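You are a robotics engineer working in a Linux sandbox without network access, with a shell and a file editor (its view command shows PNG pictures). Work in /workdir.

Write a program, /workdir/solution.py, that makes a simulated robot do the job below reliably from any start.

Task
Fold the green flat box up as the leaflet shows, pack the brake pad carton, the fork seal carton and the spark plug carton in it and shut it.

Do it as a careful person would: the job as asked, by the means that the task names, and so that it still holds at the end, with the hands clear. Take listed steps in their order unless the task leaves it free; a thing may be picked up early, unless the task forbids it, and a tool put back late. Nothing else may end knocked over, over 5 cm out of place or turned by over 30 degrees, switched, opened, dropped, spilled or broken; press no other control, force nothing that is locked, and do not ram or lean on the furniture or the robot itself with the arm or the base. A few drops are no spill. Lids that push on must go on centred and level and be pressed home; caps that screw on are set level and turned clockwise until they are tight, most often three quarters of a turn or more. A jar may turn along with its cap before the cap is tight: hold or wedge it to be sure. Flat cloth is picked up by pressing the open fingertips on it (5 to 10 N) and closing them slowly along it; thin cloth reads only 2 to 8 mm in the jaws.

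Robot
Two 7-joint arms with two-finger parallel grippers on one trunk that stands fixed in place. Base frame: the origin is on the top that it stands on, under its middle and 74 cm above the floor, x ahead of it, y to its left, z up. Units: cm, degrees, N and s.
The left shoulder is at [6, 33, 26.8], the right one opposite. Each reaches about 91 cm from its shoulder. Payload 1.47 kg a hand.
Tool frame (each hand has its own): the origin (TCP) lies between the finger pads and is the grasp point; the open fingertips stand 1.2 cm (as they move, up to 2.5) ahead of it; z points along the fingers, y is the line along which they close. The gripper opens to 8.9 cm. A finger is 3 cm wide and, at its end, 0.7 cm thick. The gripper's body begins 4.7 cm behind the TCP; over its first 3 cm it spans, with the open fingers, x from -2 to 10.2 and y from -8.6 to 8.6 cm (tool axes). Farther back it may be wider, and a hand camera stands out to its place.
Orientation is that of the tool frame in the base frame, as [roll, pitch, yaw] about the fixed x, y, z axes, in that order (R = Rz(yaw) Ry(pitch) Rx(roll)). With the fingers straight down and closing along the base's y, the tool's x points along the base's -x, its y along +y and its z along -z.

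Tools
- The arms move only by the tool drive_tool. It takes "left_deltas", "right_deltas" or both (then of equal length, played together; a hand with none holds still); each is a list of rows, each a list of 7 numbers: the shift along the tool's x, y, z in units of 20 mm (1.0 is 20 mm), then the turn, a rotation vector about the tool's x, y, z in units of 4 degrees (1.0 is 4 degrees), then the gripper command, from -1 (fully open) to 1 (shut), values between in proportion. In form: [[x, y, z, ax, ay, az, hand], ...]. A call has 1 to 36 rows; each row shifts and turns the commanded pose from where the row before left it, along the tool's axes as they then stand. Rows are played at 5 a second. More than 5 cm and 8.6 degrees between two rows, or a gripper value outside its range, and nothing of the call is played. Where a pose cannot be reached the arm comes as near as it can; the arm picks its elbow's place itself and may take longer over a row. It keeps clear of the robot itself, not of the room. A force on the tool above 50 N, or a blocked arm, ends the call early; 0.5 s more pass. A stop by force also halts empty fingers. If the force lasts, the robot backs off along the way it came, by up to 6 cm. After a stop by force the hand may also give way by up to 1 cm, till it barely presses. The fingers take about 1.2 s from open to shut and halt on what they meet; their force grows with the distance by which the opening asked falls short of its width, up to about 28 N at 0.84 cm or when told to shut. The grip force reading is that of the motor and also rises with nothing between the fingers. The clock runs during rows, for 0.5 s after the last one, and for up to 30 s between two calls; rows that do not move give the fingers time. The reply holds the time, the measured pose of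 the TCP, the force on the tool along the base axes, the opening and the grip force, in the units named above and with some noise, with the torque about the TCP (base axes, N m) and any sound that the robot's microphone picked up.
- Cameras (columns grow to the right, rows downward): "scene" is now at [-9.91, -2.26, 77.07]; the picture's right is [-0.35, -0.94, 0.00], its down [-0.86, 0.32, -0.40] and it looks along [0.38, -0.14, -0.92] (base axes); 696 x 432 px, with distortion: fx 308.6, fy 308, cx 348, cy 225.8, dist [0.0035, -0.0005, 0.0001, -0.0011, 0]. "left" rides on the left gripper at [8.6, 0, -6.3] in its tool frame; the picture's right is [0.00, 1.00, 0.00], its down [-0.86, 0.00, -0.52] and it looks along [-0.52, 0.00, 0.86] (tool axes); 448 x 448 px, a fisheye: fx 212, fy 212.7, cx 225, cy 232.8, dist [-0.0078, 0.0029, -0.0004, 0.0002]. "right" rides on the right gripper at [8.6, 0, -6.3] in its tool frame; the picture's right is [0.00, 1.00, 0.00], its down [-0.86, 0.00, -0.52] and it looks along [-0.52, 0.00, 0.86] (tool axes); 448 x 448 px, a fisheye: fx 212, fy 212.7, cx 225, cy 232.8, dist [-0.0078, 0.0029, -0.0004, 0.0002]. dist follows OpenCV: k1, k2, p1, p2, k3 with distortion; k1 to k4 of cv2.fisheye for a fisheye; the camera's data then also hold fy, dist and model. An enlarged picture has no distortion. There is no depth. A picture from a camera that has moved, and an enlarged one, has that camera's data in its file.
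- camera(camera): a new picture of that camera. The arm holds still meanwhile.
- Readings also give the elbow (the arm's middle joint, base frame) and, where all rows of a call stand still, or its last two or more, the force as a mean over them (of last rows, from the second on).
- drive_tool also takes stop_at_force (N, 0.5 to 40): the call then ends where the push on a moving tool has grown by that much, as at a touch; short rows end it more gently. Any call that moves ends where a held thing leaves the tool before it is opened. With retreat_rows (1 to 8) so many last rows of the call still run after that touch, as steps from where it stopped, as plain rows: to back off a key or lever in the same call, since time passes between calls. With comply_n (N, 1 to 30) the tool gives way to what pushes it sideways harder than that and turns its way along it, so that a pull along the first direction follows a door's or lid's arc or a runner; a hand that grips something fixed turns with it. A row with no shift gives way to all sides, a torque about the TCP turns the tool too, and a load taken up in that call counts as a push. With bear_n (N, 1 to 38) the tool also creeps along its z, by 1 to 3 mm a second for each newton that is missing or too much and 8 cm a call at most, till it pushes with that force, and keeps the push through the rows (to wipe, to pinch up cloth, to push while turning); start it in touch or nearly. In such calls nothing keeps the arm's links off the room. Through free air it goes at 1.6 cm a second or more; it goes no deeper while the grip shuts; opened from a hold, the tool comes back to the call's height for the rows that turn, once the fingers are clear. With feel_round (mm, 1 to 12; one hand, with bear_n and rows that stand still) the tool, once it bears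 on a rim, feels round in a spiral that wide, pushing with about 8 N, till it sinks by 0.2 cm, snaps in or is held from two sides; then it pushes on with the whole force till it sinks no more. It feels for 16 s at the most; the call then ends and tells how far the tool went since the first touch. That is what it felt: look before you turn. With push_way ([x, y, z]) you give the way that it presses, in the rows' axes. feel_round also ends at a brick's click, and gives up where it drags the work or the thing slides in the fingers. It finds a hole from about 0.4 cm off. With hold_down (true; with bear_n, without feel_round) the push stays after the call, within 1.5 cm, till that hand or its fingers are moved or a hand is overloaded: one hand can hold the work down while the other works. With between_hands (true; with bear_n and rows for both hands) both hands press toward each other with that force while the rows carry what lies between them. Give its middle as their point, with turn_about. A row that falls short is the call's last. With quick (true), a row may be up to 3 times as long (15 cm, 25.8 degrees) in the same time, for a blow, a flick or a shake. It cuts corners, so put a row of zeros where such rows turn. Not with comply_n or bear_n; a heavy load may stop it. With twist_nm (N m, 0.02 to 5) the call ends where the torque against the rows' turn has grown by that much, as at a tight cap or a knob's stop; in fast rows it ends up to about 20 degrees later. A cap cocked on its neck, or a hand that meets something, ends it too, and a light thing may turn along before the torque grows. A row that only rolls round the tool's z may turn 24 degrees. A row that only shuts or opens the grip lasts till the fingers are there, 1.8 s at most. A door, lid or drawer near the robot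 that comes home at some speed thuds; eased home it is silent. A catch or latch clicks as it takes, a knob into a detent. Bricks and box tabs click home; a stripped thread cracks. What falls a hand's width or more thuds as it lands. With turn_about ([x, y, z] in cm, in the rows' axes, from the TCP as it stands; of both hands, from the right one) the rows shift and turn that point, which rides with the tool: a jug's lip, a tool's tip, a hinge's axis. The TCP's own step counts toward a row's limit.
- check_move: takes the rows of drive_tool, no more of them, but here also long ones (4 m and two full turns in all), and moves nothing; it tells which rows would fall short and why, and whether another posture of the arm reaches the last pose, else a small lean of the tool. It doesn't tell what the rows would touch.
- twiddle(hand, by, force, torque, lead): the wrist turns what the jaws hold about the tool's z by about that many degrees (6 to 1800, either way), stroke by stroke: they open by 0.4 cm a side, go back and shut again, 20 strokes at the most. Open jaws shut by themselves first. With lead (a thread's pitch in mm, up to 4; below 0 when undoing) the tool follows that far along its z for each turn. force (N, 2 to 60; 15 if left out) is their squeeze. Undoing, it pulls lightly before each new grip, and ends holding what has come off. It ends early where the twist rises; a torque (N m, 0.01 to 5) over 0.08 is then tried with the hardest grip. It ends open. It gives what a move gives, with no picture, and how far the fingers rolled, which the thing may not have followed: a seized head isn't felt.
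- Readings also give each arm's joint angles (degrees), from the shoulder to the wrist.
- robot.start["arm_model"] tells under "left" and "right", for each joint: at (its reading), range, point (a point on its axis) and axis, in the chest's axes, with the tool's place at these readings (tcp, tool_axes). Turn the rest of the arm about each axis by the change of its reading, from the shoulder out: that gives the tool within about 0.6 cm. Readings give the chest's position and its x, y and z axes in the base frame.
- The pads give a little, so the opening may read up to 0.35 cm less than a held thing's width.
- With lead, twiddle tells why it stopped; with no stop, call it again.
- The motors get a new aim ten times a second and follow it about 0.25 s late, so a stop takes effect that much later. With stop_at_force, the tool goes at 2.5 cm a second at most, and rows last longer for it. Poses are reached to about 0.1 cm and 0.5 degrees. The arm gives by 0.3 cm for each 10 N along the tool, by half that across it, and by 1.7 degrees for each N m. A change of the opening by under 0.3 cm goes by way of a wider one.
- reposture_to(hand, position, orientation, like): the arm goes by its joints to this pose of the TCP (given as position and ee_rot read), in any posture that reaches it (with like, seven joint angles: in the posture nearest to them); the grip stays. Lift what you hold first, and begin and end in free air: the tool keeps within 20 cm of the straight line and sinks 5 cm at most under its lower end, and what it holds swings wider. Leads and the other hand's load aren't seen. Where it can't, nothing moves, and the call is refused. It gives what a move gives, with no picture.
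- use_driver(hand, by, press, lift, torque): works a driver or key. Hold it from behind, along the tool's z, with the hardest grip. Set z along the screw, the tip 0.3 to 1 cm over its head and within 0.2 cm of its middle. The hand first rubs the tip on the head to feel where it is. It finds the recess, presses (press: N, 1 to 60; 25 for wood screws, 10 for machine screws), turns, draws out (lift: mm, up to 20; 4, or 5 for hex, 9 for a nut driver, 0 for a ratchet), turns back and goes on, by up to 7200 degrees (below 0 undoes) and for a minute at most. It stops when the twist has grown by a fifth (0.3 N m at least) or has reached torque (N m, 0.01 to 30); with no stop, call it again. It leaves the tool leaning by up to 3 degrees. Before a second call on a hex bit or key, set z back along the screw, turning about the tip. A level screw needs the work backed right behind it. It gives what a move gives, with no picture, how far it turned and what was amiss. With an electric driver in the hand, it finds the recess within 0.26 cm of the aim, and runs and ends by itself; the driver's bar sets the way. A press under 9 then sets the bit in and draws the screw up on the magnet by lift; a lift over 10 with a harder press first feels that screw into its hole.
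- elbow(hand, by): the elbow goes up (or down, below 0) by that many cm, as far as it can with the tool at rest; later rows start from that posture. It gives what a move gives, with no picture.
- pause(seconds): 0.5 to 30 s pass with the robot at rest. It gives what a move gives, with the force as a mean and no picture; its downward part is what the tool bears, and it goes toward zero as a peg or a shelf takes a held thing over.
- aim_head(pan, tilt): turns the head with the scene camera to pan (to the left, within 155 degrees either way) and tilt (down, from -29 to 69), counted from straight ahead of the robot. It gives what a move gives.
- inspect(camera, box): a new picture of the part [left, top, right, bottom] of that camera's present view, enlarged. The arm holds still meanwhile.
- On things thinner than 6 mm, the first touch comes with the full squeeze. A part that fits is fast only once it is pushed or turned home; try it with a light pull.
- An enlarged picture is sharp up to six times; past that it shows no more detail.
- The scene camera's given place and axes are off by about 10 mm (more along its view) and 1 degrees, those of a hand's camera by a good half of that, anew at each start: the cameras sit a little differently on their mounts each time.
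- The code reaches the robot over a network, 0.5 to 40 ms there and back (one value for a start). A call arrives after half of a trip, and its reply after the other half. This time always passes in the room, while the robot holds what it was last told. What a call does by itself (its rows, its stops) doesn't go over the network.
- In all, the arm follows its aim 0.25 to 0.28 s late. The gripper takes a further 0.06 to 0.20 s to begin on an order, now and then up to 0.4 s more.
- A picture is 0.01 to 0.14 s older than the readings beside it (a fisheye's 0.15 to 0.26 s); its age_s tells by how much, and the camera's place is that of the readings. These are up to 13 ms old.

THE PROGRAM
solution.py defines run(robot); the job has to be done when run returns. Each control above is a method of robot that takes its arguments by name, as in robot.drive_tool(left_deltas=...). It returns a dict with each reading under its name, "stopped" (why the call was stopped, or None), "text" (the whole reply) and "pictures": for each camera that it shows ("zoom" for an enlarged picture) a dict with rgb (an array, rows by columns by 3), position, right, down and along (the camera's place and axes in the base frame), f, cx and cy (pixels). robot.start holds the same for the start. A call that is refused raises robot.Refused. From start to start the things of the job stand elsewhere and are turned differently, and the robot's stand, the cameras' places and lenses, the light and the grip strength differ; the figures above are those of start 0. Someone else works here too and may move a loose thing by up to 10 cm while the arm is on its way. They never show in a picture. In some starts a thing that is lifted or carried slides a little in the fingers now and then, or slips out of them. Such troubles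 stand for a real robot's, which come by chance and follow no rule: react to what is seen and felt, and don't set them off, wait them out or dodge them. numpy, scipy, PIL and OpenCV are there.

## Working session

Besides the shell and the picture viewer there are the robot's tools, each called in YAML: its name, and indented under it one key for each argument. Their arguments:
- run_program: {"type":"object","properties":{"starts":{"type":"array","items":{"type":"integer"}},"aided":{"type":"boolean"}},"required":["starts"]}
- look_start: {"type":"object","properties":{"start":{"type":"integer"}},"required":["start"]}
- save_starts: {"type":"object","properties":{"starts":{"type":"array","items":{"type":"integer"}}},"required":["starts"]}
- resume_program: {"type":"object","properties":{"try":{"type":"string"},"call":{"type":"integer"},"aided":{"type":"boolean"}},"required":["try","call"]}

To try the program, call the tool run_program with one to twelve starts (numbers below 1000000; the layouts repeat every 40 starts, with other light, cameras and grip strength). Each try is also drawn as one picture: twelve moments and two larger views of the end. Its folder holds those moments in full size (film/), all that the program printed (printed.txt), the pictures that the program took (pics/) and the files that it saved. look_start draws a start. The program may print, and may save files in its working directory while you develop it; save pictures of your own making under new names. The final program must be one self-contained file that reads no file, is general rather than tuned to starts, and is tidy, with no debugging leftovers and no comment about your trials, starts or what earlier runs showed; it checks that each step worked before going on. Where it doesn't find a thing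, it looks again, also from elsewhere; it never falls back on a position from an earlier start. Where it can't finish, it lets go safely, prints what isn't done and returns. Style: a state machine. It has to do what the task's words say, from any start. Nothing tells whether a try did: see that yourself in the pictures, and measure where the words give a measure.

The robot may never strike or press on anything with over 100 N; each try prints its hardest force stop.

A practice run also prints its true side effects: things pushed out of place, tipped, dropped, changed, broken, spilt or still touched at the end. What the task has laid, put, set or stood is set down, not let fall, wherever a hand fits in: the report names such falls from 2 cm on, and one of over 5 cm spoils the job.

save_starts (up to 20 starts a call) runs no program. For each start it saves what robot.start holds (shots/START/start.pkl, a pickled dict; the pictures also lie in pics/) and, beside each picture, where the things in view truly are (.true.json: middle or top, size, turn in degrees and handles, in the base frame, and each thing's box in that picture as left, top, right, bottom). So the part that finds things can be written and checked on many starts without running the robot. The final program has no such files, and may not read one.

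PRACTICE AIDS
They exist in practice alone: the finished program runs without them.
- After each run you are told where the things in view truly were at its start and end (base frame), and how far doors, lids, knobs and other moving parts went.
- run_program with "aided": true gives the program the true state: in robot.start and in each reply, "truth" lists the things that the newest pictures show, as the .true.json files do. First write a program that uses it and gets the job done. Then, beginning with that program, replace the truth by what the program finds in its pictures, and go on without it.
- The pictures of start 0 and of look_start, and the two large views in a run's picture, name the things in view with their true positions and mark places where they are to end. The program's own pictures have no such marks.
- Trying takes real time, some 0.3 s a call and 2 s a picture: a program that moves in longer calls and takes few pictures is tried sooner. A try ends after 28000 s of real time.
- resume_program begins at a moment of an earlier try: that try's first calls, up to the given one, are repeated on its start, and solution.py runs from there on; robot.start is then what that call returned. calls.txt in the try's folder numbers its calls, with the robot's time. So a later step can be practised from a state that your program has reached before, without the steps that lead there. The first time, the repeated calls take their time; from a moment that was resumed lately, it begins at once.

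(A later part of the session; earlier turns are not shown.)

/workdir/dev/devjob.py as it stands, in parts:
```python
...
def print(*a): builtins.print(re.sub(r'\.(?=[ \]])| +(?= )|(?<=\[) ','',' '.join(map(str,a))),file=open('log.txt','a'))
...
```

run_program:
  starts: [4001,4004,4020,4011,4023,4029,4025,4009,4019,4000]
  aided: false

```text
start 4001: the program ran to its end; ended at 1167 s after 796 calls; force stops 0; side effects: none; picture: runs/078_start4001/film.png
truly, at the start (base frame, cm): green flat box middle [52.5, -57.3, 0.2], turned -24.0 degrees; brake pad carton middle [35.6, -43.3, 1.1], turned -9.0 degrees; green flat box inside top [52.6, -57.2, 0.3], turned -24.0 degrees; fork seal carton middle [44.1, -28.9, 1.0], turned 152.0 degrees; spark plug carton middle [50.2, -21.5, 1.2], turned -156.0 degrees; green flat box left side middle [41.5, -52.4, 0.2], turned to 0.0 degrees (shut 90.0, open 0.0); green flat box left back ear middle [45.9, -42.8, 0.2], turned to 0.0 degrees (shut 90.0, open 0.0); green flat box back wall middle [56.9, -47.7, 0.2], turned to -0.0 degrees (shut 90.0, open 0.0); green flat box left front ear middle [37.1, -62.2, 0.2], turned to -0.0 degrees (shut 90.0, open 0.0); green flat box left lid wing middle [51.1, -33.7, 0.2], turned to 0.0 degrees (shut 90.0, open 0.0); green flat box lid middle [61.0, -38.6, 0.2], turned to 0.0 degrees (shut 90.0, open 0.0); green flat box front wall middle [48.1, -67.0, 0.2], turned to -0.0 degrees (shut 90.0, open 0.0); green flat box wall top middle [47.0, -69.5, 0.2], turned to -0.0 degrees (shut 90.0, open 0.0); green flat box inner wall middle [45.9, -71.9, 0.2], turned to 0.0 degrees (shut 90.0, open 0.0); green flat box right side middle [63.5, -62.3, 0.2],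 turned to 0.0 degrees (shut 90.0, open 0.0); green flat box right back ear middle [67.8, -52.7, 0.2], turned to 0.0 degrees (shut 90.0, open 0.0)
truly, at the end (base frame, cm): green flat box right side middle [28.9, -29.3, 2.6], turned to 89.7 degrees (shut 90.0, open 0.0); green flat box wall top middle [27.9, -16.9, 5.0], turned to 90.9 degrees (shut 90.0, open 0.0); green flat box lid middle [35.0, -21.8, 4.6], turned to 94.9 degrees (shut 90.0, open 0.0); green flat box back wall middle [41.2, -26.0, 2.6], turned to 87.5 degrees (shut 90.0, open 0.0); green flat box front wall middle [27.6, -16.7, 2.6], turned to 89.4 degrees (shut 90.0, open 0.0); green flat box inner wall middle [28.2, -17.1, 2.6], turned to 88.2 degrees (shut 90.0, open 0.0); green flat box left side middle [39.8, -13.4, 2.6], turned to 89.7 degrees (shut 90.0, open 0.0)
truly, parts that move: green flat box left side turns from 90 (shut) to 0 (open) degrees: 0 at the start, 0 to 146.6 on the way, 89.7 at the end; green flat box left back ear turns from 90 (shut) to 0 (open) degrees: 0 at the start, -27.9 to 163.3 on the way, 90.6 at the end; green flat box back wall turns from 90 (shut) to 0 (open) degrees: -0 at the start, -0.5 to 90.6 on the way, 87.5 at the end; green flat box left front ear turns from 90 (shut) to 0 (open) degrees: -0 at the start, -27.9 to 146.9 on the way, 89.6 at the end; green flat box left lid wing turns from 90 (shut) to 0 (open) degrees: 0 at the start, 0 to 161.8 on the way, 89.9 at the end; green flat box lid turns from 90 (shut) to 0 (open) degrees: 0 at the start, -3.7 to 95 on the way, 94.9 at the end; green flat box front wall turns from 90 (shut) to 0 (open) degrees: -0 at the start, -0 to 90.8 on the way, 89.4 at the end; green flat box wall top turns from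 90 (shut) to 0 (open) degrees: -0 at the start, -0 to 97.6 on the way, 90.9 at the end

start 4004: the program ran to its end; ended at 1051 s after 732 calls; force stops 0; side effects: none; picture: runs/078_start4004/film.png
truly, at the start (base frame, cm): green flat box middle [49.4, -62.2, 0.2], turned -25.0 degrees; brake pad carton middle [35.1, -41.0, 1.1], turned 59.0 degrees; green flat box inside top [49.5, -62.0, 0.3], turned -25.0 degrees; fork seal carton middle [60.3, -22.2, 1.0], turned 83.0 degrees; spark plug carton middle [44.6, -22.6, 1.2], turned -136.0 degrees; green flat box left back ear middle [42.8, -47.6, 0.2], turned to 0.0 degrees (shut 90.0, open 0.0); green flat box left side middle [38.4, -57.2, 0.2], turned to 0.0 degrees (shut 90.0, open 0.0); green flat box left lid wing middle [48.1, -38.6, 0.2], turned to 0.0 degrees (shut 90.0, open 0.0); green flat box back wall middle [53.8, -52.6, 0.2], turned to -0.0 degrees (shut 90.0, open 0.0); green flat box lid middle [58.0, -43.4, 0.2], turned to 0.0 degrees (shut 90.0, open 0.0); green flat box left front ear middle [34.0, -66.9, 0.2], turned to -0.0 degrees (shut 90.0, open 0.0); green flat box front wall middle [45.0, -71.8, 0.2], turned to -0.0 degrees (shut 90.0, open 0.0); green flat box lid flap middle [62.0, -34.7, 0.2], turned to 0.0 degrees (shut 90.0, open 0.0); green flat box wall top middle [43.9, -74.3, 0.2], turned to -0.0 degrees (shut 90.0, open 0.0); green flat box right back ear middle [64.7, -57.6, 0.2], turned to 0.0 degrees (shut 90.0, open 0.0); green flat box right lid wing middle [68.2, -47.7, 0.2], turned to 0.0 degrees (shut 90.0, open 0.0)
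truly, at the end (base frame, cm): green flat box inside top [34.6, -22.6, 0.3], turned -125.0 degrees; green flat box lid middle [35.0, -22.9, 4.6], turned to 94.9 degrees (shut 90.0, open 0.0); green flat box right side middle [28.9, -30.4, 2.6], turned to 89.7 degrees (shut 90.0, open 0.0); green flat box back wall middle [41.2, -27.2, 2.6], turned to 87.5 degrees (shut 90.0, open 0.0); green flat box wall top middle [28.0, -18.0, 4.9], turned to 92.2 degrees (shut 90.0, open 0.0); green flat box inner wall middle [28.3, -18.2, 2.6], turned to 86.9 degrees (shut 90.0, open 0.0); green flat box front wall middle [27.7, -17.8, 2.6], turned to 89.4 degrees (shut 90.0, open 0.0); green flat box left side middle [40.0, -14.5, 2.6], turned to 89.7 degrees (shut 90.0, open 0.0)
truly, parts that move: green flat box left back ear turns from 90 (shut) to 0 (open) degrees: 0 at the start, -27.9 to 158.1 on the way, 89.4 at the end; green flat box left side turns from 90 (shut) to 0 (open) degrees: 0 at the start, 0 to 146.6 on the way, 89.7 at the end; green flat box left lid wing turns from 90 (shut) to 0 (open) degrees: 0 at the start, 0 to 161.8 on the way, 94.8 at the end; green flat box back wall turns from 90 (shut) to 0 (open) degrees: -0 at the start, -0.3 to 90.6 on the way, 87.5 at the end; green flat box lid turns from 90 (shut) to 0 (open) degrees: 0 at the start, -7.7 to 95 on the way, 94.9 at the end; green flat box left front ear turns from 90 (shut) to 0 (open) degrees: -0 at the start, -27.9 to 144.3 on the way, 89.6 at the end; green flat box front wall turns from 90 (shut) to 0 (open) degrees: -0 at the start, -0 to 90.8 on the way, 89.4 at the end; green flat box lid flap turns from 90 (shut) to 0 (open) degrees: 0 at the start, 0 to 112 on the way, 84.8 at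 the end

start 4020: the program ran to its end; ended at 1076 s after 764 calls; force stops 1, the hardest at 50 N; side effects: none; picture: runs/078_start4020/film.png
truly, at the start (base frame, cm): green flat box middle [49.0, -57.3, 0.2], turned -18.0 degrees; brake pad carton middle [38.7, -23.0, 1.1], turned -147.0 degrees; green flat box inside top [49.0, -57.2, 0.3], turned -18.0 degrees; fork seal carton middle [48.4, -16.6, 1.0], turned 126.0 degrees; spark plug carton middle [28.7, -37.1, 1.2], turned 131.0 degrees; green flat box left side middle [37.5, -53.6, 0.2], turned to 0.0 degrees (shut 90.0, open 0.0); green flat box left back ear middle [40.7, -43.6, 0.2], turned to 0.0 degrees (shut 90.0, open 0.0); box leaflet middle [77.3, -21.1, 13.3], turned -47.0 degrees; green flat box lid flap middle [58.2, -28.5, 0.2], turned to 0.0 degrees (shut 90.0, open 0.0); green flat box left front ear middle [34.2, -63.9, 0.2], turned to -0.0 degrees (shut 90.0, open 0.0); green flat box back wall middle [52.2, -47.2, 0.2], turned to -0.0 degrees (shut 90.0, open 0.0); green flat box left lid wing middle [44.9, -34.0, 0.2], turned to 0.0 degrees (shut 90.0, open 0.0); green flat box lid middle [55.3, -37.7, 0.2], turned to 0.0 degrees (shut 90.0, open 0.0); green flat box front wall middle [45.7, -67.4, 0.2], turned to -0.0 degrees (shut 90.0, open 0.0); green flat box wall top middle [44.9, -70.0, 0.2], turned to -0.0 degrees (shut 90.0, open 0.0); green flat box inner wall middle [44.1, -72.5, 0.2], turned to 0.0 degrees (shut 90.0, open 0.0)
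truly, at the end (base frame, cm): green flat box inside top [33.5, -20.9, 0.3], turned -117.0 degrees; green flat box lid middle [33.9, -21.1, 4.6], turned to 94.9 degrees (shut 90.0, open 0.0); green flat box wall top middle [26.3, -17.2, 5.0], turned to 90.8 degrees (shut 90.0, open 0.0); green flat box back wall middle [40.7, -24.6, 2.6], turned to 87.5 degrees (shut 90.0, open 0.0); green flat box right side middle [28.9, -29.4, 2.6], turned to 89.7 degrees (shut 90.0, open 0.0); green flat box inner wall middle [26.7, -17.4, 2.6], turned to 88.4 degrees (shut 90.0, open 0.0); green flat box lid flap middle [27.1, -17.6, 2.3], turned to 84.7 degrees (shut 90.0, open 0.0); green flat box front wall middle [26.0, -17.1, 2.6], turned to 89.4 degrees (shut 90.0, open 0.0); green flat box left side middle [37.7, -12.2, 2.6], turned to 89.7 degrees (shut 90.0, open 0.0)
truly, parts that move: green flat box left side turns from 90 (shut) to 0 (open) degrees: 0 at the start, 0 to 148.7 on the way, 89.7 at the end; green flat box left back ear turns from 90 (shut) to 0 (open) degrees: 0 at the start, -36.2 to 162.2 on the way, 89.4 at the end; green flat box lid flap turns from 90 (shut) to 0 (open) degrees: 0 at the start, 0 to 108.5 on the way, 84.7 at the end; green flat box left front ear turns from 90 (shut) to 0 (open) degrees: -0 at the start, -36.2 to 143.6 on the way, 89.6 at the end; green flat box back wall turns from 90 (shut) to 0 (open) degrees: -0 at the start, -0.4 to 90.6 on the way, 87.5 at the end; green flat box left lid wing turns from 90 (shut) to 0 (open) degrees: 0 at the start, 0 to 158.8 on the way, 93.1 at the end; green flat box lid turns from 90 (shut) to 0 (open) degrees: 0 at the start, -10.3 to 95 on the way, 94.9 at the end; green flat box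 front wall turns from 90 (shut) to 0 (open) degrees: -0 at the start, -0 to 90.6 on the way, 89.4 at the end

start 4011: the program ran to its end; ended at 945 s after 664 calls; force stops 0; side effects: none; picture: runs/078_start4011/film.png
truly, at the start (base frame, cm): green flat box middle [32.0, -32.4, 0.2], turned -69.0 degrees; brake pad carton middle [21.6, -6.3, 1.1], turned -16.0 degrees; green flat box inside top [32.1, -32.4, 0.3], turned -69.0 degrees; fork seal carton middle [9.3, -11.4, 1.0], turned -138.0 degrees; spark plug carton middle [20.8, 11.3, 1.2], turned 39.0 degrees; box leaflet middle [56.0, 2.9, 13.3], turned -45.0 degrees; green flat box left lid wing middle [47.5, -14.6, 0.2], turned to 0.0 degrees (shut 90.0, open 0.0); green flat box left back ear middle [37.4, -17.4, 0.2], turned to 0.0 degrees (shut 90.0, open 0.0); green flat box right side middle [36.3, -43.7, 0.2], turned to 0.0 degrees (shut 90.0, open 0.0); green flat box right back ear middle [46.1, -39.9, 0.2], turned to 0.0 degrees (shut 90.0, open 0.0); green flat box right front ear middle [26.3, -47.6, 0.2], turned to -0.0 degrees (shut 90.0, open 0.0); green flat box lid middle [51.2, -25.0, 0.2], turned to 0.0 degrees (shut 90.0, open 0.0); green flat box back wall middle [41.8, -28.6, 0.2], turned to -0.0 degrees (shut 90.0, open 0.0); green flat box lid flap middle [60.2, -21.6, 0.2], turned to 0.0 degrees (shut 90.0, open 0.0); green flat box front wall middle [22.1, -36.3, 0.2], turned to -0.0 degrees (shut 90.0, open 0.0); green flat box wall top middle [19.5, -37.2, 0.2], turned to -0.0 degrees (shut 90.0, open 0.0)
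truly, at the end (base frame, cm): green flat box back wall middle [34.1, -25.8, 2.6], turned to 87.5 degrees (shut 90.0, open 0.0); green flat box lid middle [35.2, -18.3, 4.6], turned to 94.9 degrees (shut 90.0, open 0.0); green flat box right lid wing middle [26.3, -16.7, 2.8], turned to 94.2 degrees (shut 90.0, open 0.0); green flat box right side middle [25.8, -16.1, 2.6], turned to 89.7 degrees (shut 90.0, open 0.0); green flat box left side middle [44.9, -19.1, 2.6], turned to 89.7 degrees (shut 90.0, open 0.0); green flat box wall top middle [36.5, -9.9, 5.0], turned to 90.2 degrees (shut 90.0, open 0.0); green flat box lid flap middle [36.4, -10.7, 2.3], turned to 84.8 degrees (shut 90.0, open 0.0); green flat box inner wall middle [36.5, -10.2, 2.6], turned to 89.0 degrees (shut 90.0, open 0.0); green flat box front wall middle [36.6, -9.5, 2.6], turned to 89.4 degrees (shut 90.0, open 0.0)
truly, parts that move: green flat box left lid wing turns from 90 (shut) to 0 (open) degrees: 0 at the start, 0 to 161.2 on the way, 89.7 at the end; green flat box left back ear turns from 90 (shut) to 0 (open) degrees: 0 at the start, -27.9 to 156.2 on the way, 89.4 at the end; green flat box right side turns from 90 (shut) to 0 (open) degrees: 0 at the start, 0 to 146.6 on the way, 89.7 at the end; green flat box right back ear turns from 90 (shut) to 0 (open) degrees: 0 at the start, -27.9 to 157.3 on the way, 89.5 at the end; green flat box right front ear turns from 90 (shut) to 0 (open) degrees: -0 at the start, -27.9 to 143 on the way, 89.6 at the end; green flat box lid turns from 90 (shut) to 0 (open) degrees: 0 at the start, -4.3 to 94.9 on the way, 94.9 at the end; green flat box back wall turns from 90 (shut) to 0 (open) degrees: -0 at the start, -0.3 to 90.6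 on the way, 87.5 at the end; green flat box lid flap turns from 90 (shut) to 0 (open) degrees: 0 at the start, 0 to 109.7 on the way, 84.8 at the end

start 4023: the program ran to its end; ended at 1114 s after 785 calls; force stops 0; side effects: none; picture: runs/078_start4023/film.png
truly, at the start (base frame, cm): green flat box middle [29.4, -33.4, 0.2], turned -34.0 degrees; brake pad carton middle [25.3, 3.2, 1.1], turned 61.0 degrees; green flat box inside top [29.4, -33.2, 0.3], turned -34.0 degrees; fork seal carton middle [8.9, -15.7, 1.0], turned -144.0 degrees; spark plug carton middle [12.0, -7.8, 1.2], turned -28.0 degrees; box leaflet middle [55.4, 0.6, 13.3], turned -41.0 degrees; green flat box lid flap middle [46.1, -8.2, 0.2], turned to 0.0 degrees (shut 90.0, open 0.0); green flat box lid middle [40.8, -16.2, 0.2], turned to 0.0 degrees (shut 90.0, open 0.0); green flat box left lid wing middle [31.8, -9.8, 0.2], turned to 0.0 degrees (shut 90.0, open 0.0); green flat box right lid wing middle [50.2, -22.1, 0.2], turned to 0.0 degrees (shut 90.0, open 0.0); green flat box back wall middle [35.2, -24.6, 0.2], turned to -0.0 degrees (shut 90.0, open 0.0); green flat box left back ear middle [25.2, -18.0, 0.2], turned to 0.0 degrees (shut 90.0, open 0.0); green flat box right back ear middle [45.2, -31.3, 0.2], turned to 0.0 degrees (shut 90.0, open 0.0); green flat box right front ear middle [33.4, -49.0, 0.2], turned to -0.0 degrees (shut 90.0, open 0.0); green flat box right side middle [39.4, -40.1, 0.2], turned to 0.0 degrees (shut 90.0, open 0.0); green flat box front wall middle [23.5, -42.2, 0.2], turned to -0.0 degrees (shut 90.0, open 0.0)
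truly, at the end (base frame, cm): green flat box inside top [32.3, -19.1, 0.3], turned 177.0 degrees; green flat box back wall middle [31.8, -27.2, 2.6], turned to 87.6 degrees (shut 90.0, open 0.0); green flat box lid middle [32.3, -19.6, 4.6], turned to 94.9 degrees (shut 90.0, open 0.0); green flat box right lid wing middle [23.3, -18.9, 2.8], turned to 94.8 degrees (shut 90.0, open 0.0); green flat box right side middle [22.7, -18.4, 2.6], turned to 89.7 degrees (shut 90.0, open 0.0); green flat box left side middle [42.0, -19.5, 2.6], turned to 89.7 degrees (shut 90.0, open 0.0); green flat box wall top middle [32.8, -11.1, 5.0], turned to 90.8 degrees (shut 90.0, open 0.0); green flat box lid flap middle [32.7, -11.9, 2.3], turned to 84.8 degrees (shut 90.0, open 0.0); green flat box inner wall middle [32.7, -11.5, 2.6], turned to 88.4 degrees (shut 90.0, open 0.0); green flat box front wall middle [32.8, -10.7, 2.6], turned to 89.4 degrees (shut 90.0, open 0.0); box leaflet middle [55.4, 0.6, 13.3], turned -41.0 degrees
truly, parts that move: green flat box lid flap turns from 90 (shut) to 0 (open) degrees: 0 at the start, 0 to 110.3 on the way, 84.8 at the end; green flat box lid turns from 90 (shut) to 0 (open) degrees: 0 at the start, -1.6 to 94.9 on the way, 94.9 at the end; green flat box left lid wing turns from 90 (shut) to 0 (open) degrees: 0 at the start, 0 to 161.5 on the way, 89.6 at the end; green flat box right lid wing turns from 90 (shut) to 0 (open) degrees: 0 at the start, 0 to 161.3 on the way, 94.8 at the end; green flat box back wall turns from 90 (shut) to 0 (open) degrees: -0 at the start, -0.1 to 90.8 on the way, 87.6 at the end; green flat box left back ear turns from 90 (shut) to 0 (open) degrees: 0 at the start, -28.5 to 158.1 on the way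, 89.6 at the end; green flat box right back ear turns from 90 (shut) to 0 (open) degrees: 0 at the start, -26.6 to 168 on the way, 89.5 at the end; green flat box right front ear turns from 90 (shut) to 0 (open) degrees: -0 at the start, -26.6 to 144.9 on the way, 89.6 at the end

start 4029: the program ran to its end; ended at 1077 s after 759 calls; force stops 0; side effects: none; picture: runs/078_start4029/film.png
truly, at the start (base frame, cm): green flat box middle [50.4, -57.2, 0.2], turned -50.0 degrees; brake pad carton middle [41.1, -32.9, 1.1], turned -44.0 degrees; green flat box inside top [50.5, -57.1, 0.3], turned -50.0 degrees; fork seal carton middle [34.2, -43.1, 1.0], turned 9.0 degrees; spark plug carton middle [52.3, -22.5, 1.2], turned -97.0 degrees; green flat box left side middle [42.6, -48.0, 0.2], turned to 0.0 degrees (shut 90.0, open 0.0); green flat box left front ear middle [34.4, -55.0, 0.2], turned to -0.0 degrees (shut 90.0, open 0.0); green flat box left back ear middle [50.6, -41.2, 0.2], turned to 0.0 degrees (shut 90.0, open 0.0); green flat box front wall middle [42.3, -64.1, 0.2], turned to -0.0 degrees (shut 90.0, open 0.0); green flat box left lid wing middle [59.2, -35.3, 0.2], turned to 0.0 degrees (shut 90.0, open 0.0); green flat box wall top middle [40.2, -65.8, 0.2], turned to -0.0 degrees (shut 90.0, open 0.0); green flat box back wall middle [58.4, -50.4, 0.2], turned to -0.0 degrees (shut 90.0, open 0.0); green flat box inner wall middle [38.2, -67.6, 0.2], turned to 0.0 degrees (shut 90.0, open 0.0); box leaflet middle [76.6, -21.1, 13.3], turned -43.0 degrees; green flat box lid middle [66.1, -43.9, 0.2], turned to 0.0 degrees (shut 90.0, open 0.0); green flat box right side middle [58.2, -66.4, 0.2], turned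 to 0.0 degrees (shut 90.0, open 0.0)
truly, at the end (base frame, cm): green flat box middle [35.7, -23.8, 0.2], turned -129.0 degrees; green flat box inside top [35.8, -23.9, 0.3], turned -129.0 degrees; green flat box lid middle [36.2, -24.2, 4.6], turned to 94.9 degrees (shut 90.0, open 0.0); green flat box right lid wing middle [30.3, -31.2, 2.8], turned to 90.0 degrees (shut 90.0, open 0.0); green flat box right side middle [29.6, -31.3, 2.6], turned to 89.7 degrees (shut 90.0, open 0.0); green flat box back wall middle [42.1, -29.0, 2.6], turned to 87.5 degrees (shut 90.0, open 0.0); green flat box wall top middle [29.6, -18.8, 5.0], turned to 90.0 degrees (shut 90.0, open 0.0); green flat box inner wall middle [29.9, -19.1, 2.6], turned to 89.1 degrees (shut 90.0, open 0.0); green flat box front wall middle [29.3, -18.6, 2.6], turned to 89.4 degrees (shut 90.0, open 0.0); green flat box left side middle [41.8, -16.2, 2.6], turned to 89.7 degrees (shut 90.0, open 0.0)
truly, parts that move: green flat box left side turns from 90 (shut) to 0 (open) degrees: 0 at the start, 0 to 148 on the way, 89.7 at the end; green flat box left front ear turns from 90 (shut) to 0 (open) degrees: -0 at the start, -33.1 to 145.7 on the way, 89.6 at the end; green flat box left back ear turns from 90 (shut) to 0 (open) degrees: 0 at the start, -33 to 158.7 on the way, 89.5 at the end; green flat box front wall turns from 90 (shut) to 0 (open) degrees: -0 at the start, -0 to 90.8 on the way, 89.4 at the end; green flat box left lid wing turns from 90 (shut) to 0 (open) degrees: 0 at the start, 0 to 161.4 on the way, 94.5 at the end; green flat box wall top turns from 90 (shut) to 0 (open) degrees: -0 at the start, -0 to 98 on the way, 90 at the end; green flat box back wall turns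 from 90 (shut) to 0 (open) degrees: -0 at the start, -0.1 to 90.6 on the way, 87.5 at the end; green flat box inner wall turns from 90 (shut) to 0 (open) degrees: 0 at the start, -1 to 109.2 on the way, 89.1 at the end

start 4025: the program ran to its end; ended at 1043 s after 736 calls; force stops 0; side effects: none; picture: runs/078_start4025/film.png
truly, at the start (base frame, cm): green flat box middle [29.5, -30.9, 0.2], turned -70.0 degrees; brake pad carton middle [11.2, 1.2, 1.1], turned -57.0 degrees; green flat box inside top [29.7, -30.8, 0.3], turned -70.0 degrees; fork seal carton middle [22.4, 0.8, 1.0], turned -43.0 degrees; spark plug carton middle [22.4, -13.6, 1.2], turned -141.0 degrees; box leaflet middle [55.1, 2.7, 13.3], turned -45.0 degrees; green flat box right back ear middle [43.5, -38.6, 0.2], turned to 0.0 degrees (shut 90.0, open 0.0); green flat box right side middle [33.6, -42.2, 0.2], turned to 0.0 degrees (shut 90.0, open 0.0); green flat box left lid wing middle [45.4, -13.3, 0.2], turned to 0.0 degrees (shut 90.0, open 0.0); green flat box right lid wing middle [53.0, -34.1, 0.2], turned to 0.0 degrees (shut 90.0, open 0.0); green flat box left back ear middle [35.3, -15.9, 0.2], turned to 0.0 degrees (shut 90.0, open 0.0); green flat box right front ear middle [23.5, -45.8, 0.2], turned to -0.0 degrees (shut 90.0, open 0.0); green flat box back wall middle [39.5, -27.3, 0.2], turned to -0.0 degrees (shut 90.0, open 0.0); green flat box lid middle [48.9, -23.8, 0.2], turned to 0.0 degrees (shut 90.0, open 0.0); green flat box lid flap middle [57.9, -20.6, 0.2], turned to 0.0 degrees (shut 90.0, open 0.0); green flat box front wall middle [19.6, -34.5, 0.2], turned to -0.0 degrees (shut 90.0, open 0.0)
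truly, at the end (base frame, cm): green flat box back wall middle [33.9, -27.5, 2.6], turned to 87.5 degrees (shut 90.0, open 0.0); green flat box lid middle [35.2, -20.0, 4.6], turned to 94.9 degrees (shut 90.0, open 0.0); green flat box right lid wing middle [26.4, -18.2, 2.8], turned to 96.1 degrees (shut 90.0, open 0.0); green flat box right side middle [25.8, -17.6, 2.6], turned to 89.7 degrees (shut 90.0, open 0.0); green flat box left side middle [44.8, -21.1, 2.6], turned to 89.7 degrees (shut 90.0, open 0.0); green flat box wall top middle [36.7, -11.6, 5.0], turned to 89.1 degrees (shut 90.0, open 0.0); green flat box lid flap middle [36.6, -12.4, 2.3], turned to 84.8 degrees (shut 90.0, open 0.0); green flat box inner wall middle [36.7, -12.0, 2.6], turned to 90.0 degrees (shut 90.0, open 0.0); green flat box front wall middle [36.8, -11.3, 2.6], turned to 89.4 degrees (shut 90.0, open 0.0)
truly, parts that move: green flat box right back ear turns from 90 (shut) to 0 (open) degrees: 0 at the start, -42.4 to 165.8 on the way, 89.5 at the end; green flat box right side turns from 90 (shut) to 0 (open) degrees: 0 at the start, 0 to 150.3 on the way, 89.7 at the end; green flat box left lid wing turns from 90 (shut) to 0 (open) degrees: 0 at the start, 0 to 160.1 on the way, 90.2 at the end; green flat box right lid wing turns from 90 (shut) to 0 (open) degrees: 0 at the start, 0 to 163.7 on the way, 96.1 at the end; green flat box left back ear turns from 90 (shut) to 0 (open) degrees: 0 at the start, -28 to 161.6 on the way, 94.8 at the end; green flat box right front ear turns from 90 (shut) to 0 (open) degrees: -0 at the start, -42.4 to 145.2 on the way, 89.6 at the end; green flat box back wall turns from 90 (shut) to 0 (open) degrees: -0 at the start, -0.2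 to 90.7 on the way, 87.5 at the end; green flat box lid turns from 90 (shut) to 0 (open) degrees: 0 at the start, -6.6 to 94.9 on the way, 94.9 at the end
clear_way: the spark plug carton is not where it was

start 4009: the program ran to its end; ended at 1006 s after 737 calls; force stops 0; side effects: none; picture: runs/078_start4009/film.png
truly, at the start (base frame, cm): green flat box middle [25.5, 42.3, 0.2], turned 58.0 degrees; brake pad carton middle [32.8, 13.6, 1.1], turned -35.0 degrees; green flat box inside top [25.4, 42.4, 0.3], turned 58.0 degrees; fork seal carton middle [4.8, 11.7, 1.0], turned -44.0 degrees; spark plug carton middle [24.2, 0.7, 1.2], turned -148.0 degrees; green flat box right side middle [32.0, 52.5, 0.2], turned to 0.0 degrees (shut 90.0, open 0.0); green flat box right front ear middle [41.1, 46.8, 0.2], turned to -0.0 degrees (shut 90.0, open 0.0); green flat box right back ear middle [23.1, 58.1, 0.2], turned to 0.0 degrees (shut 90.0, open 0.0); green flat box front wall middle [34.5, 36.7, 0.2], turned to -0.0 degrees (shut 90.0, open 0.0); green flat box wall top middle [36.8, 35.2, 0.2], turned to -0.0 degrees (shut 90.0, open 0.0); green flat box inner wall middle [39.1, 33.8, 0.2], turned to -0.0 degrees (shut 90.0, open 0.0); green flat box back wall middle [16.6, 47.9, 0.2], turned to -0.0 degrees (shut 90.0, open 0.0); green flat box left front ear middle [28.2, 26.4, 0.2], turned to -0.0 degrees (shut 90.0, open 0.0); green flat box right lid wing middle [13.7, 62.8, 0.2], turned to 0.0 degrees (shut 90.0, open 0.0); green flat box left side middle [19.1, 32.1, 0.2], turned to 0.0 degrees (shut 90.0, open 0.0); green flat box lid middle [8.1, 53.3, 0.2], turned to -0.0 degrees (shut 90.0, open 0.0)
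truly, at the end (base frame, cm): green flat box inside top [41.3, -9.0, 0.3], turned 9.0 degrees; green flat box left lid wing middle [32.4, -10.1, 2.8], turned to 95.1 degrees (shut 90.0, open 0.0); green flat box back wall middle [40.1, -1.0, 2.6], turned to 87.5 degrees (shut 90.0, open 0.0); green flat box left side middle [31.8, -10.7, 2.6], turned to 89.7 degrees (shut 90.0, open 0.0); green flat box wall top middle [42.6, -17.0, 5.0], turned to 89.9 degrees (shut 90.0, open 0.0); green flat box lid middle [41.3, -8.5, 4.6], turned to 94.9 degrees (shut 90.0, open 0.0); green flat box front wall middle [42.6, -17.3, 2.6], turned to 89.4 degrees (shut 90.0, open 0.0); green flat box inner wall middle [42.5, -16.6, 2.6], turned to 89.3 degrees (shut 90.0, open 0.0)
truly, parts that move: green flat box right side turns from 90 (shut) to 0 (open) degrees: 0 at the start, 0 to 146.6 on the way, 89.7 at the end; green flat box right front ear turns from 90 (shut) to 0 (open) degrees: -0 at the start, -27.9 to 142.7 on the way, 89.6 at the end; green flat box right back ear turns from 90 (shut) to 0 (open) degrees: 0 at the start, -27.9 to 161.2 on the way, 93.3 at the end; green flat box front wall turns from 90 (shut) to 0 (open) degrees: -0 at the start, -0 to 91.4 on the way, 89.4 at the end; green flat box wall top turns from 90 (shut) to 0 (open) degrees: -0 at the start, -0 to 98.5 on the way, 89.9 at the end; green flat box inner wall turns from 90 (shut) to 0 (open) degrees: -0 at the start, -1 to 109.1 on the way, 89.3 at the end; green flat box back wall turns from 90 (shut) to 0 (open) degrees: -0 at the start, -0.4 to 90.7 on the way, 87.5 at the end; green flat box left front ear turns from 90 (shut) to 0 (open) degrees: -0 at the start, -32 to 149 on the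 way, 89.6 at the end

start 4019: the program ran to its end; ended at 1034 s after 745 calls; force stops 0; side effects: none; picture: runs/078_start4019/film.png
truly, at the start (base frame, cm): green flat box middle [27.8, 25.1, 0.2], turned 102.0 degrees; brake pad carton middle [12.2, 3.3, 1.1], turned 26.0 degrees; green flat box inside top [27.6, 25.0, 0.3], turned 102.0 degrees; fork seal carton middle [22.2, -2.0, 1.0], turned 27.0 degrees; spark plug carton middle [34.9, -6.7, 1.2], turned 117.0 degrees; green flat box right front ear middle [35.7, 39.1, 0.2], turned to -0.0 degrees (shut 90.0, open 0.0); green flat box inner wall middle [43.4, 28.5, 0.2], turned to 0.0 degrees (shut 90.0, open 0.0); green flat box wall top middle [40.8, 27.9, 0.2], turned to -0.0 degrees (shut 90.0, open 0.0); green flat box front wall middle [38.1, 27.3, 0.2], turned to -0.0 degrees (shut 90.0, open 0.0); green flat box right side middle [25.2, 36.8, 0.2], turned to 0.0 degrees (shut 90.0, open 0.0); green flat box left front ear middle [40.9, 15.6, 0.2], turned to -0.0 degrees (shut 90.0, open 0.0); green flat box left side middle [30.4, 13.3, 0.2], turned to 0.0 degrees (shut 90.0, open 0.0); green flat box left back ear middle [20.1, 11.0, 0.2], turned to 0.0 degrees (shut 90.0, open 0.0); green flat box right back ear middle [14.9, 34.6, 0.2], turned to 0.0 degrees (shut 90.0, open 0.0); green flat box back wall middle [17.5, 22.8, 0.2], turned to -0.0 degrees (shut 90.0, open 0.0); green flat box left lid wing middle [9.7, 9.8, 0.2], turned to 0.0 degrees (shut 90.0, open 0.0)
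truly, at the end (base frame, cm): green flat box inside top [40.0, 7.0, 0.3], turned 172.0 degrees; green flat box right lid wing middle [31.0, 8.0, 2.8], turned to 94.5 degrees (shut 90.0, open 0.0); green flat box right side middle [30.5, 8.5, 2.6], turned to 89.6 degrees (shut 90.0, open 0.0); green flat box back wall middle [38.9, -1.0, 2.6], turned to 87.5 degrees (shut 90.0, open 0.0); green flat box lid middle [39.9, 6.5, 4.6], turned to 94.9 degrees (shut 90.0, open 0.0); green flat box wall top middle [41.1, 14.9, 5.0], turned to 90.3 degrees (shut 90.0, open 0.0); green flat box front wall middle [41.2, 15.3, 2.6], turned to 89.4 degrees (shut 90.0, open 0.0); green flat box inner wall middle [41.1, 14.6, 2.6], turned to 88.9 degrees (shut 90.0, open 0.0)
truly, parts that move: green flat box right front ear turns from 90 (shut) to 0 (open) degrees: -0 at the start, -27.9 to 141.3 on the way, 89.6 at the end; green flat box inner wall turns from 90 (shut) to 0 (open) degrees: 0 at the start, -1.4 to 108.7 on the way, 88.9 at the end; green flat box wall top turns from 90 (shut) to 0 (open) degrees: -0 at the start, -0 to 98.5 on the way, 90.3 at the end; green flat box front wall turns from 90 (shut) to 0 (open) degrees: -0 at the start, -0 to 91.4 on the way, 89.4 at the end; green flat box right side turns from 90 (shut) to 0 (open) degrees: 0 at the start, 0 to 146.6 on the way, 89.6 at the end; green flat box left front ear turns from 90 (shut) to 0 (open) degrees: -0 at the start, -27.9 to 146.4 on the way, 89.6 at the end; green flat box left side turns from 90 (shut) to 0 (open) degrees: 0 at the start, 0 to 146.6 on the way, 89.6 at the end; green flat box left back ear turns from 90 (shut) to 0 (open) degrees: 0 at the start, -27.9 to 158.5 on the way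, 89.4 at the end

start 4000: the program ran to its end; ended at 1066 s after 744 calls; force stops 0; side effects: none; picture: runs/078_start4000/film.png
truly, at the start (base frame, cm): green flat box middle [25.7, -28.0, 0.2], turned -58.0 degrees; brake pad carton middle [20.3, -5.2, 1.1], turned -177.0 degrees; green flat box inside top [25.8, -27.9, 0.3], turned -58.0 degrees; fork seal carton middle [21.6, 7.3, 1.0], turned 25.0 degrees; spark plug carton middle [7.7, -10.0, 1.2], turned -66.0 degrees; box leaflet middle [56.0, 2.9, 13.3], turned -45.0 degrees; green flat box left lid wing middle [37.5, -7.4, 0.2], turned to 0.0 degrees (shut 90.0, open 0.0); green flat box lid flap middle [51.2, -11.8, 0.2], turned to 0.0 degrees (shut 90.0, open 0.0); green flat box lid middle [43.1, -17.0, 0.2], turned to 0.0 degrees (shut 90.0, open 0.0); green flat box left back ear middle [28.1, -12.2, 0.2], turned to 0.0 degrees (shut 90.0, open 0.0); green flat box back wall middle [34.6, -22.3, 0.2], turned to -0.0 degrees (shut 90.0, open 0.0); green flat box right side middle [32.1, -38.2, 0.2], turned to 0.0 degrees (shut 90.0, open 0.0); green flat box right lid wing middle [49.3, -26.1, 0.2], turned to 0.0 degrees (shut 90.0, open 0.0); green flat box right front ear middle [23.0, -43.9, 0.2], turned to -0.0 degrees (shut 90.0, open 0.0); green flat box right back ear middle [41.0, -32.5, 0.2], turned to 0.0 degrees (shut 90.0, open 0.0); green flat box left side middle [19.2, -17.8, 0.2], turned to 0.0 degrees (shut 90.0, open 0.0)
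truly, at the end (base frame, cm): green flat box back wall middle [34.0, -24.4, 2.6], turned to 87.5 degrees (shut 90.0, open 0.0); green flat box lid middle [35.0, -16.9, 4.6], turned to 94.9 degrees (shut 90.0, open 0.0); green flat box right lid wing middle [26.1, -15.5, 2.8], turned to 95.1 degrees (shut 90.0, open 0.0); green flat box right side middle [25.5, -14.9, 2.6], turned to 89.7 degrees (shut 90.0, open 0.0); green flat box left side middle [44.7, -17.5, 2.6], turned to 89.7 degrees (shut 90.0, open 0.0); green flat box wall top middle [36.2, -8.4, 5.0], turned to 90.1 degrees (shut 90.0, open 0.0); green flat box lid flap middle [36.1, -9.2, 2.3], turned to 84.7 degrees (shut 90.0, open 0.0); green flat box inner wall middle [36.1, -8.8, 2.6], turned to 89.1 degrees (shut 90.0, open 0.0); green flat box front wall middle [36.2, -8.1, 2.6], turned to 89.4 degrees (shut 90.0, open 0.0)
truly, parts that move: green flat box left lid wing turns from 90 (shut) to 0 (open) degrees: 0 at the start, 0 to 159.3 on the way, 90 at the end; green flat box lid flap turns from 90 (shut) to 0 (open) degrees: 0 at the start, 0 to 110.1 on the way, 84.7 at the end; green flat box lid turns from 90 (shut) to 0 (open) degrees: 0 at the start, -8.4 to 94.9 on the way, 94.9 at the end; green flat box left back ear turns from 90 (shut) to 0 (open) degrees: 0 at the start, -46.6 to 163 on the way, 89.5 at the end; green flat box back wall turns from 90 (shut) to 0 (open) degrees: -0 at the start, -0.1 to 90.8 on the way, 87.5 at the end; green flat box right side turns from 90 (shut) to 0 (open) degrees: 0 at the start, 0 to 142 on the way, 89.7 at the end; green flat box right lid wing turns from 90 (shut) to 0 (open) degrees: 0 at the start, 0 to 161.8 on the way, 95.1 at the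 end; green flat box right front ear turns from 90 (shut) to 0 (open) degrees: -0 at the start, -16.3 to 140.1 on the way, 89.6 at the end
clear_way: stopped in row 3 (right hand): the held thing left the tool; the commanded pose is now the measured one
```

```bash
cd /workdir; for d in runs/078_*; do echo "== $d: $(cat $d/printed.txt | head -5)"; done; ls runs/078_start4020 runs/078_start4020/film; ls runs/078_start4020/pics | wc -l; grep -n -i "force\b\|stopped" runs/078_start4020/calls.txt | grep -v stop_at_force | head; head -5 runs/078_start4020/calls.txt | cut -c1-300
```

```text
== runs/078_start4000: clear_way: stopped in row 3 (right hand): the held thing left the tool; the commanded pose is now the measured one
== runs/078_start4001: 
== runs/078_start4004: 
== runs/078_start4009: 
== runs/078_start4011: 
== runs/078_start4019: 
== runs/078_start4020: 
== runs/078_start4023: 
== runs/078_start4025: clear_way: the spark plug carton is not where it was
== runs/078_start4029: 
runs/078_start4020:
calls.txt
film
film.png
pics
printed.txt
solution.py

runs/078_start4020/film:
00_0s.png
01_49s.png
02_84s.png
03_125s.png
04_190s.png
05_267s.png
06_368s.png
07_512s.png
08_704s.png
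09_825s.png
10_964s.png
11_1076s.png
248
1 1.0 s pause
2 1.0 s camera
3 1.1 s camera
4 1.1 s camera
5 2.7 s aim_head
```

View /workdir/runs/078_start4020/film.png

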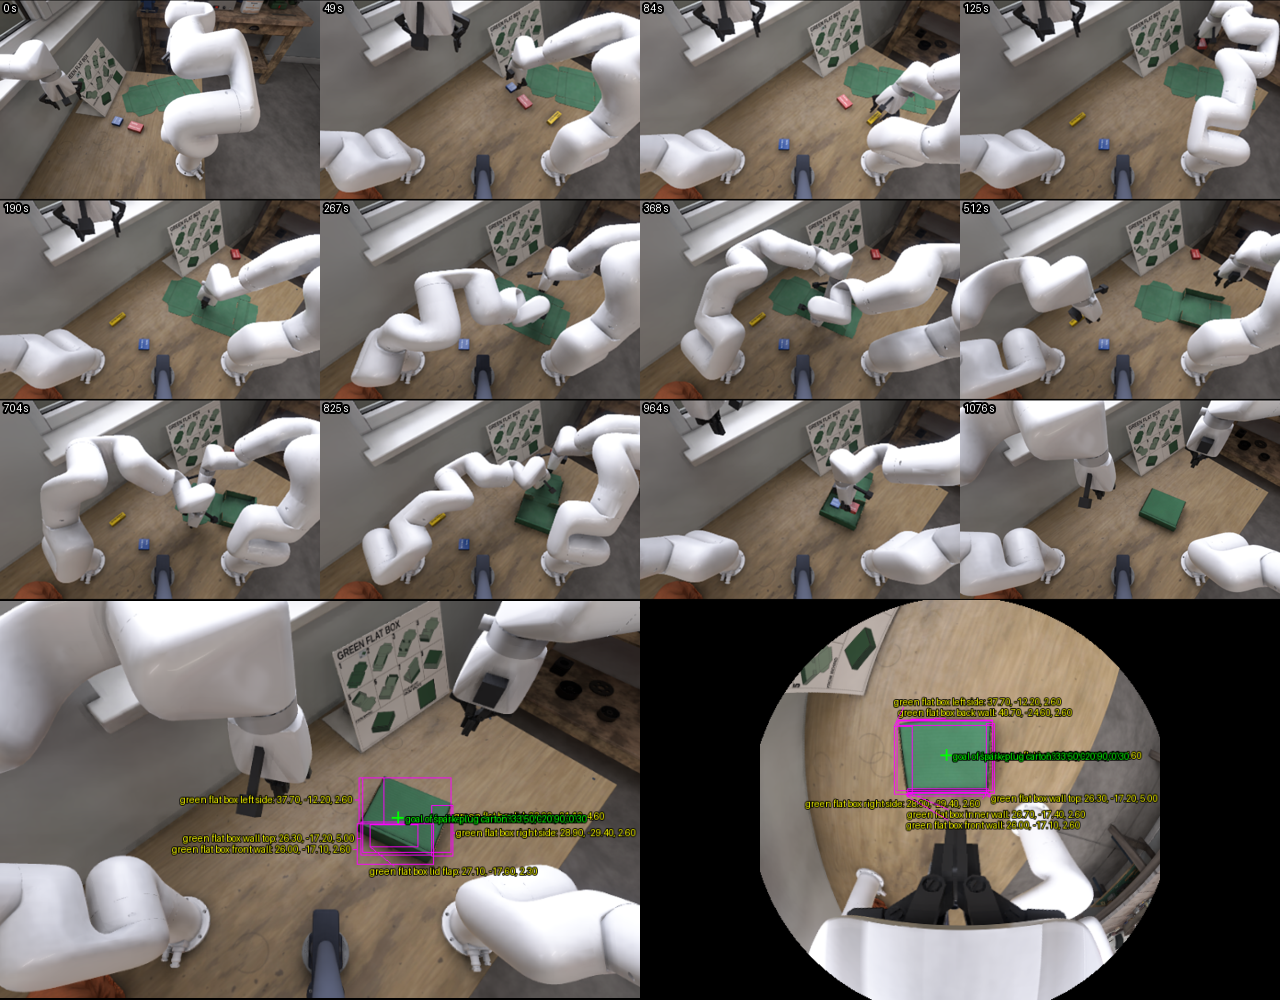

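```bash
cd /workdir; ls runs/078_start4020/pics | head -14; ls runs/078_start4020/pics | grep scene; cat runs/078_start4020/pics/$(ls runs/078_start4020/pics | grep json | head -1); awk '{print $4}' runs/078_start4020/calls.txt | sort | uniq -c; awk 'NF>4' runs/078_start4020/calls.txt | cut -c1-200 | head -40; for d in runs/078_*; do echo $d $(ls $d/pics | grep -c "scene.*png"); done; python -c "
from PIL import Image; print(Image.open('runs/078_start4020/film/11_1076s.png').size)"
```

```text
000_left.json
000_left.png
000_right.json
000_right.png
000_scene.json
000_scene.png
002_scene.json
002_scene.png
003_left.json
003_left.png
004_right.json
004_right.png
007_scene.json
007_scene.png
000_scene.json
000_scene.png
002_scene.json
002_scene.png
007_scene.json
007_scene.png
010_scene.json
010_scene.png
013_scene.json
013_scene.png
{"position": [45.85, -0.52, 31.02], "right": [0.0011, 1.0, -0.0004], "down": [0.8551, -0.0006, 0.5185], "along": [0.5185, -0.0009, -0.8551], "f": 212.0, "cx": 225.0, "cy": 232.8, "fy": 212.7, "dist": [-0.0078, 0.0029, -0.0004, 0.0002], "model": "fisheye", "age_s": 0.186}      3 aim_head
    121 camera
    455 drive_tool
    118 pause
     67 reposture_to
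runs/078_start4000 9
runs/078_start4001 5
runs/078_start4004 5
runs/078_start4009 5
runs/078_start4011 5
runs/078_start4019 5
runs/078_start4020 5
runs/078_start4023 5
runs/078_start4025 9
runs/078_start4029 5
(640, 400)
```

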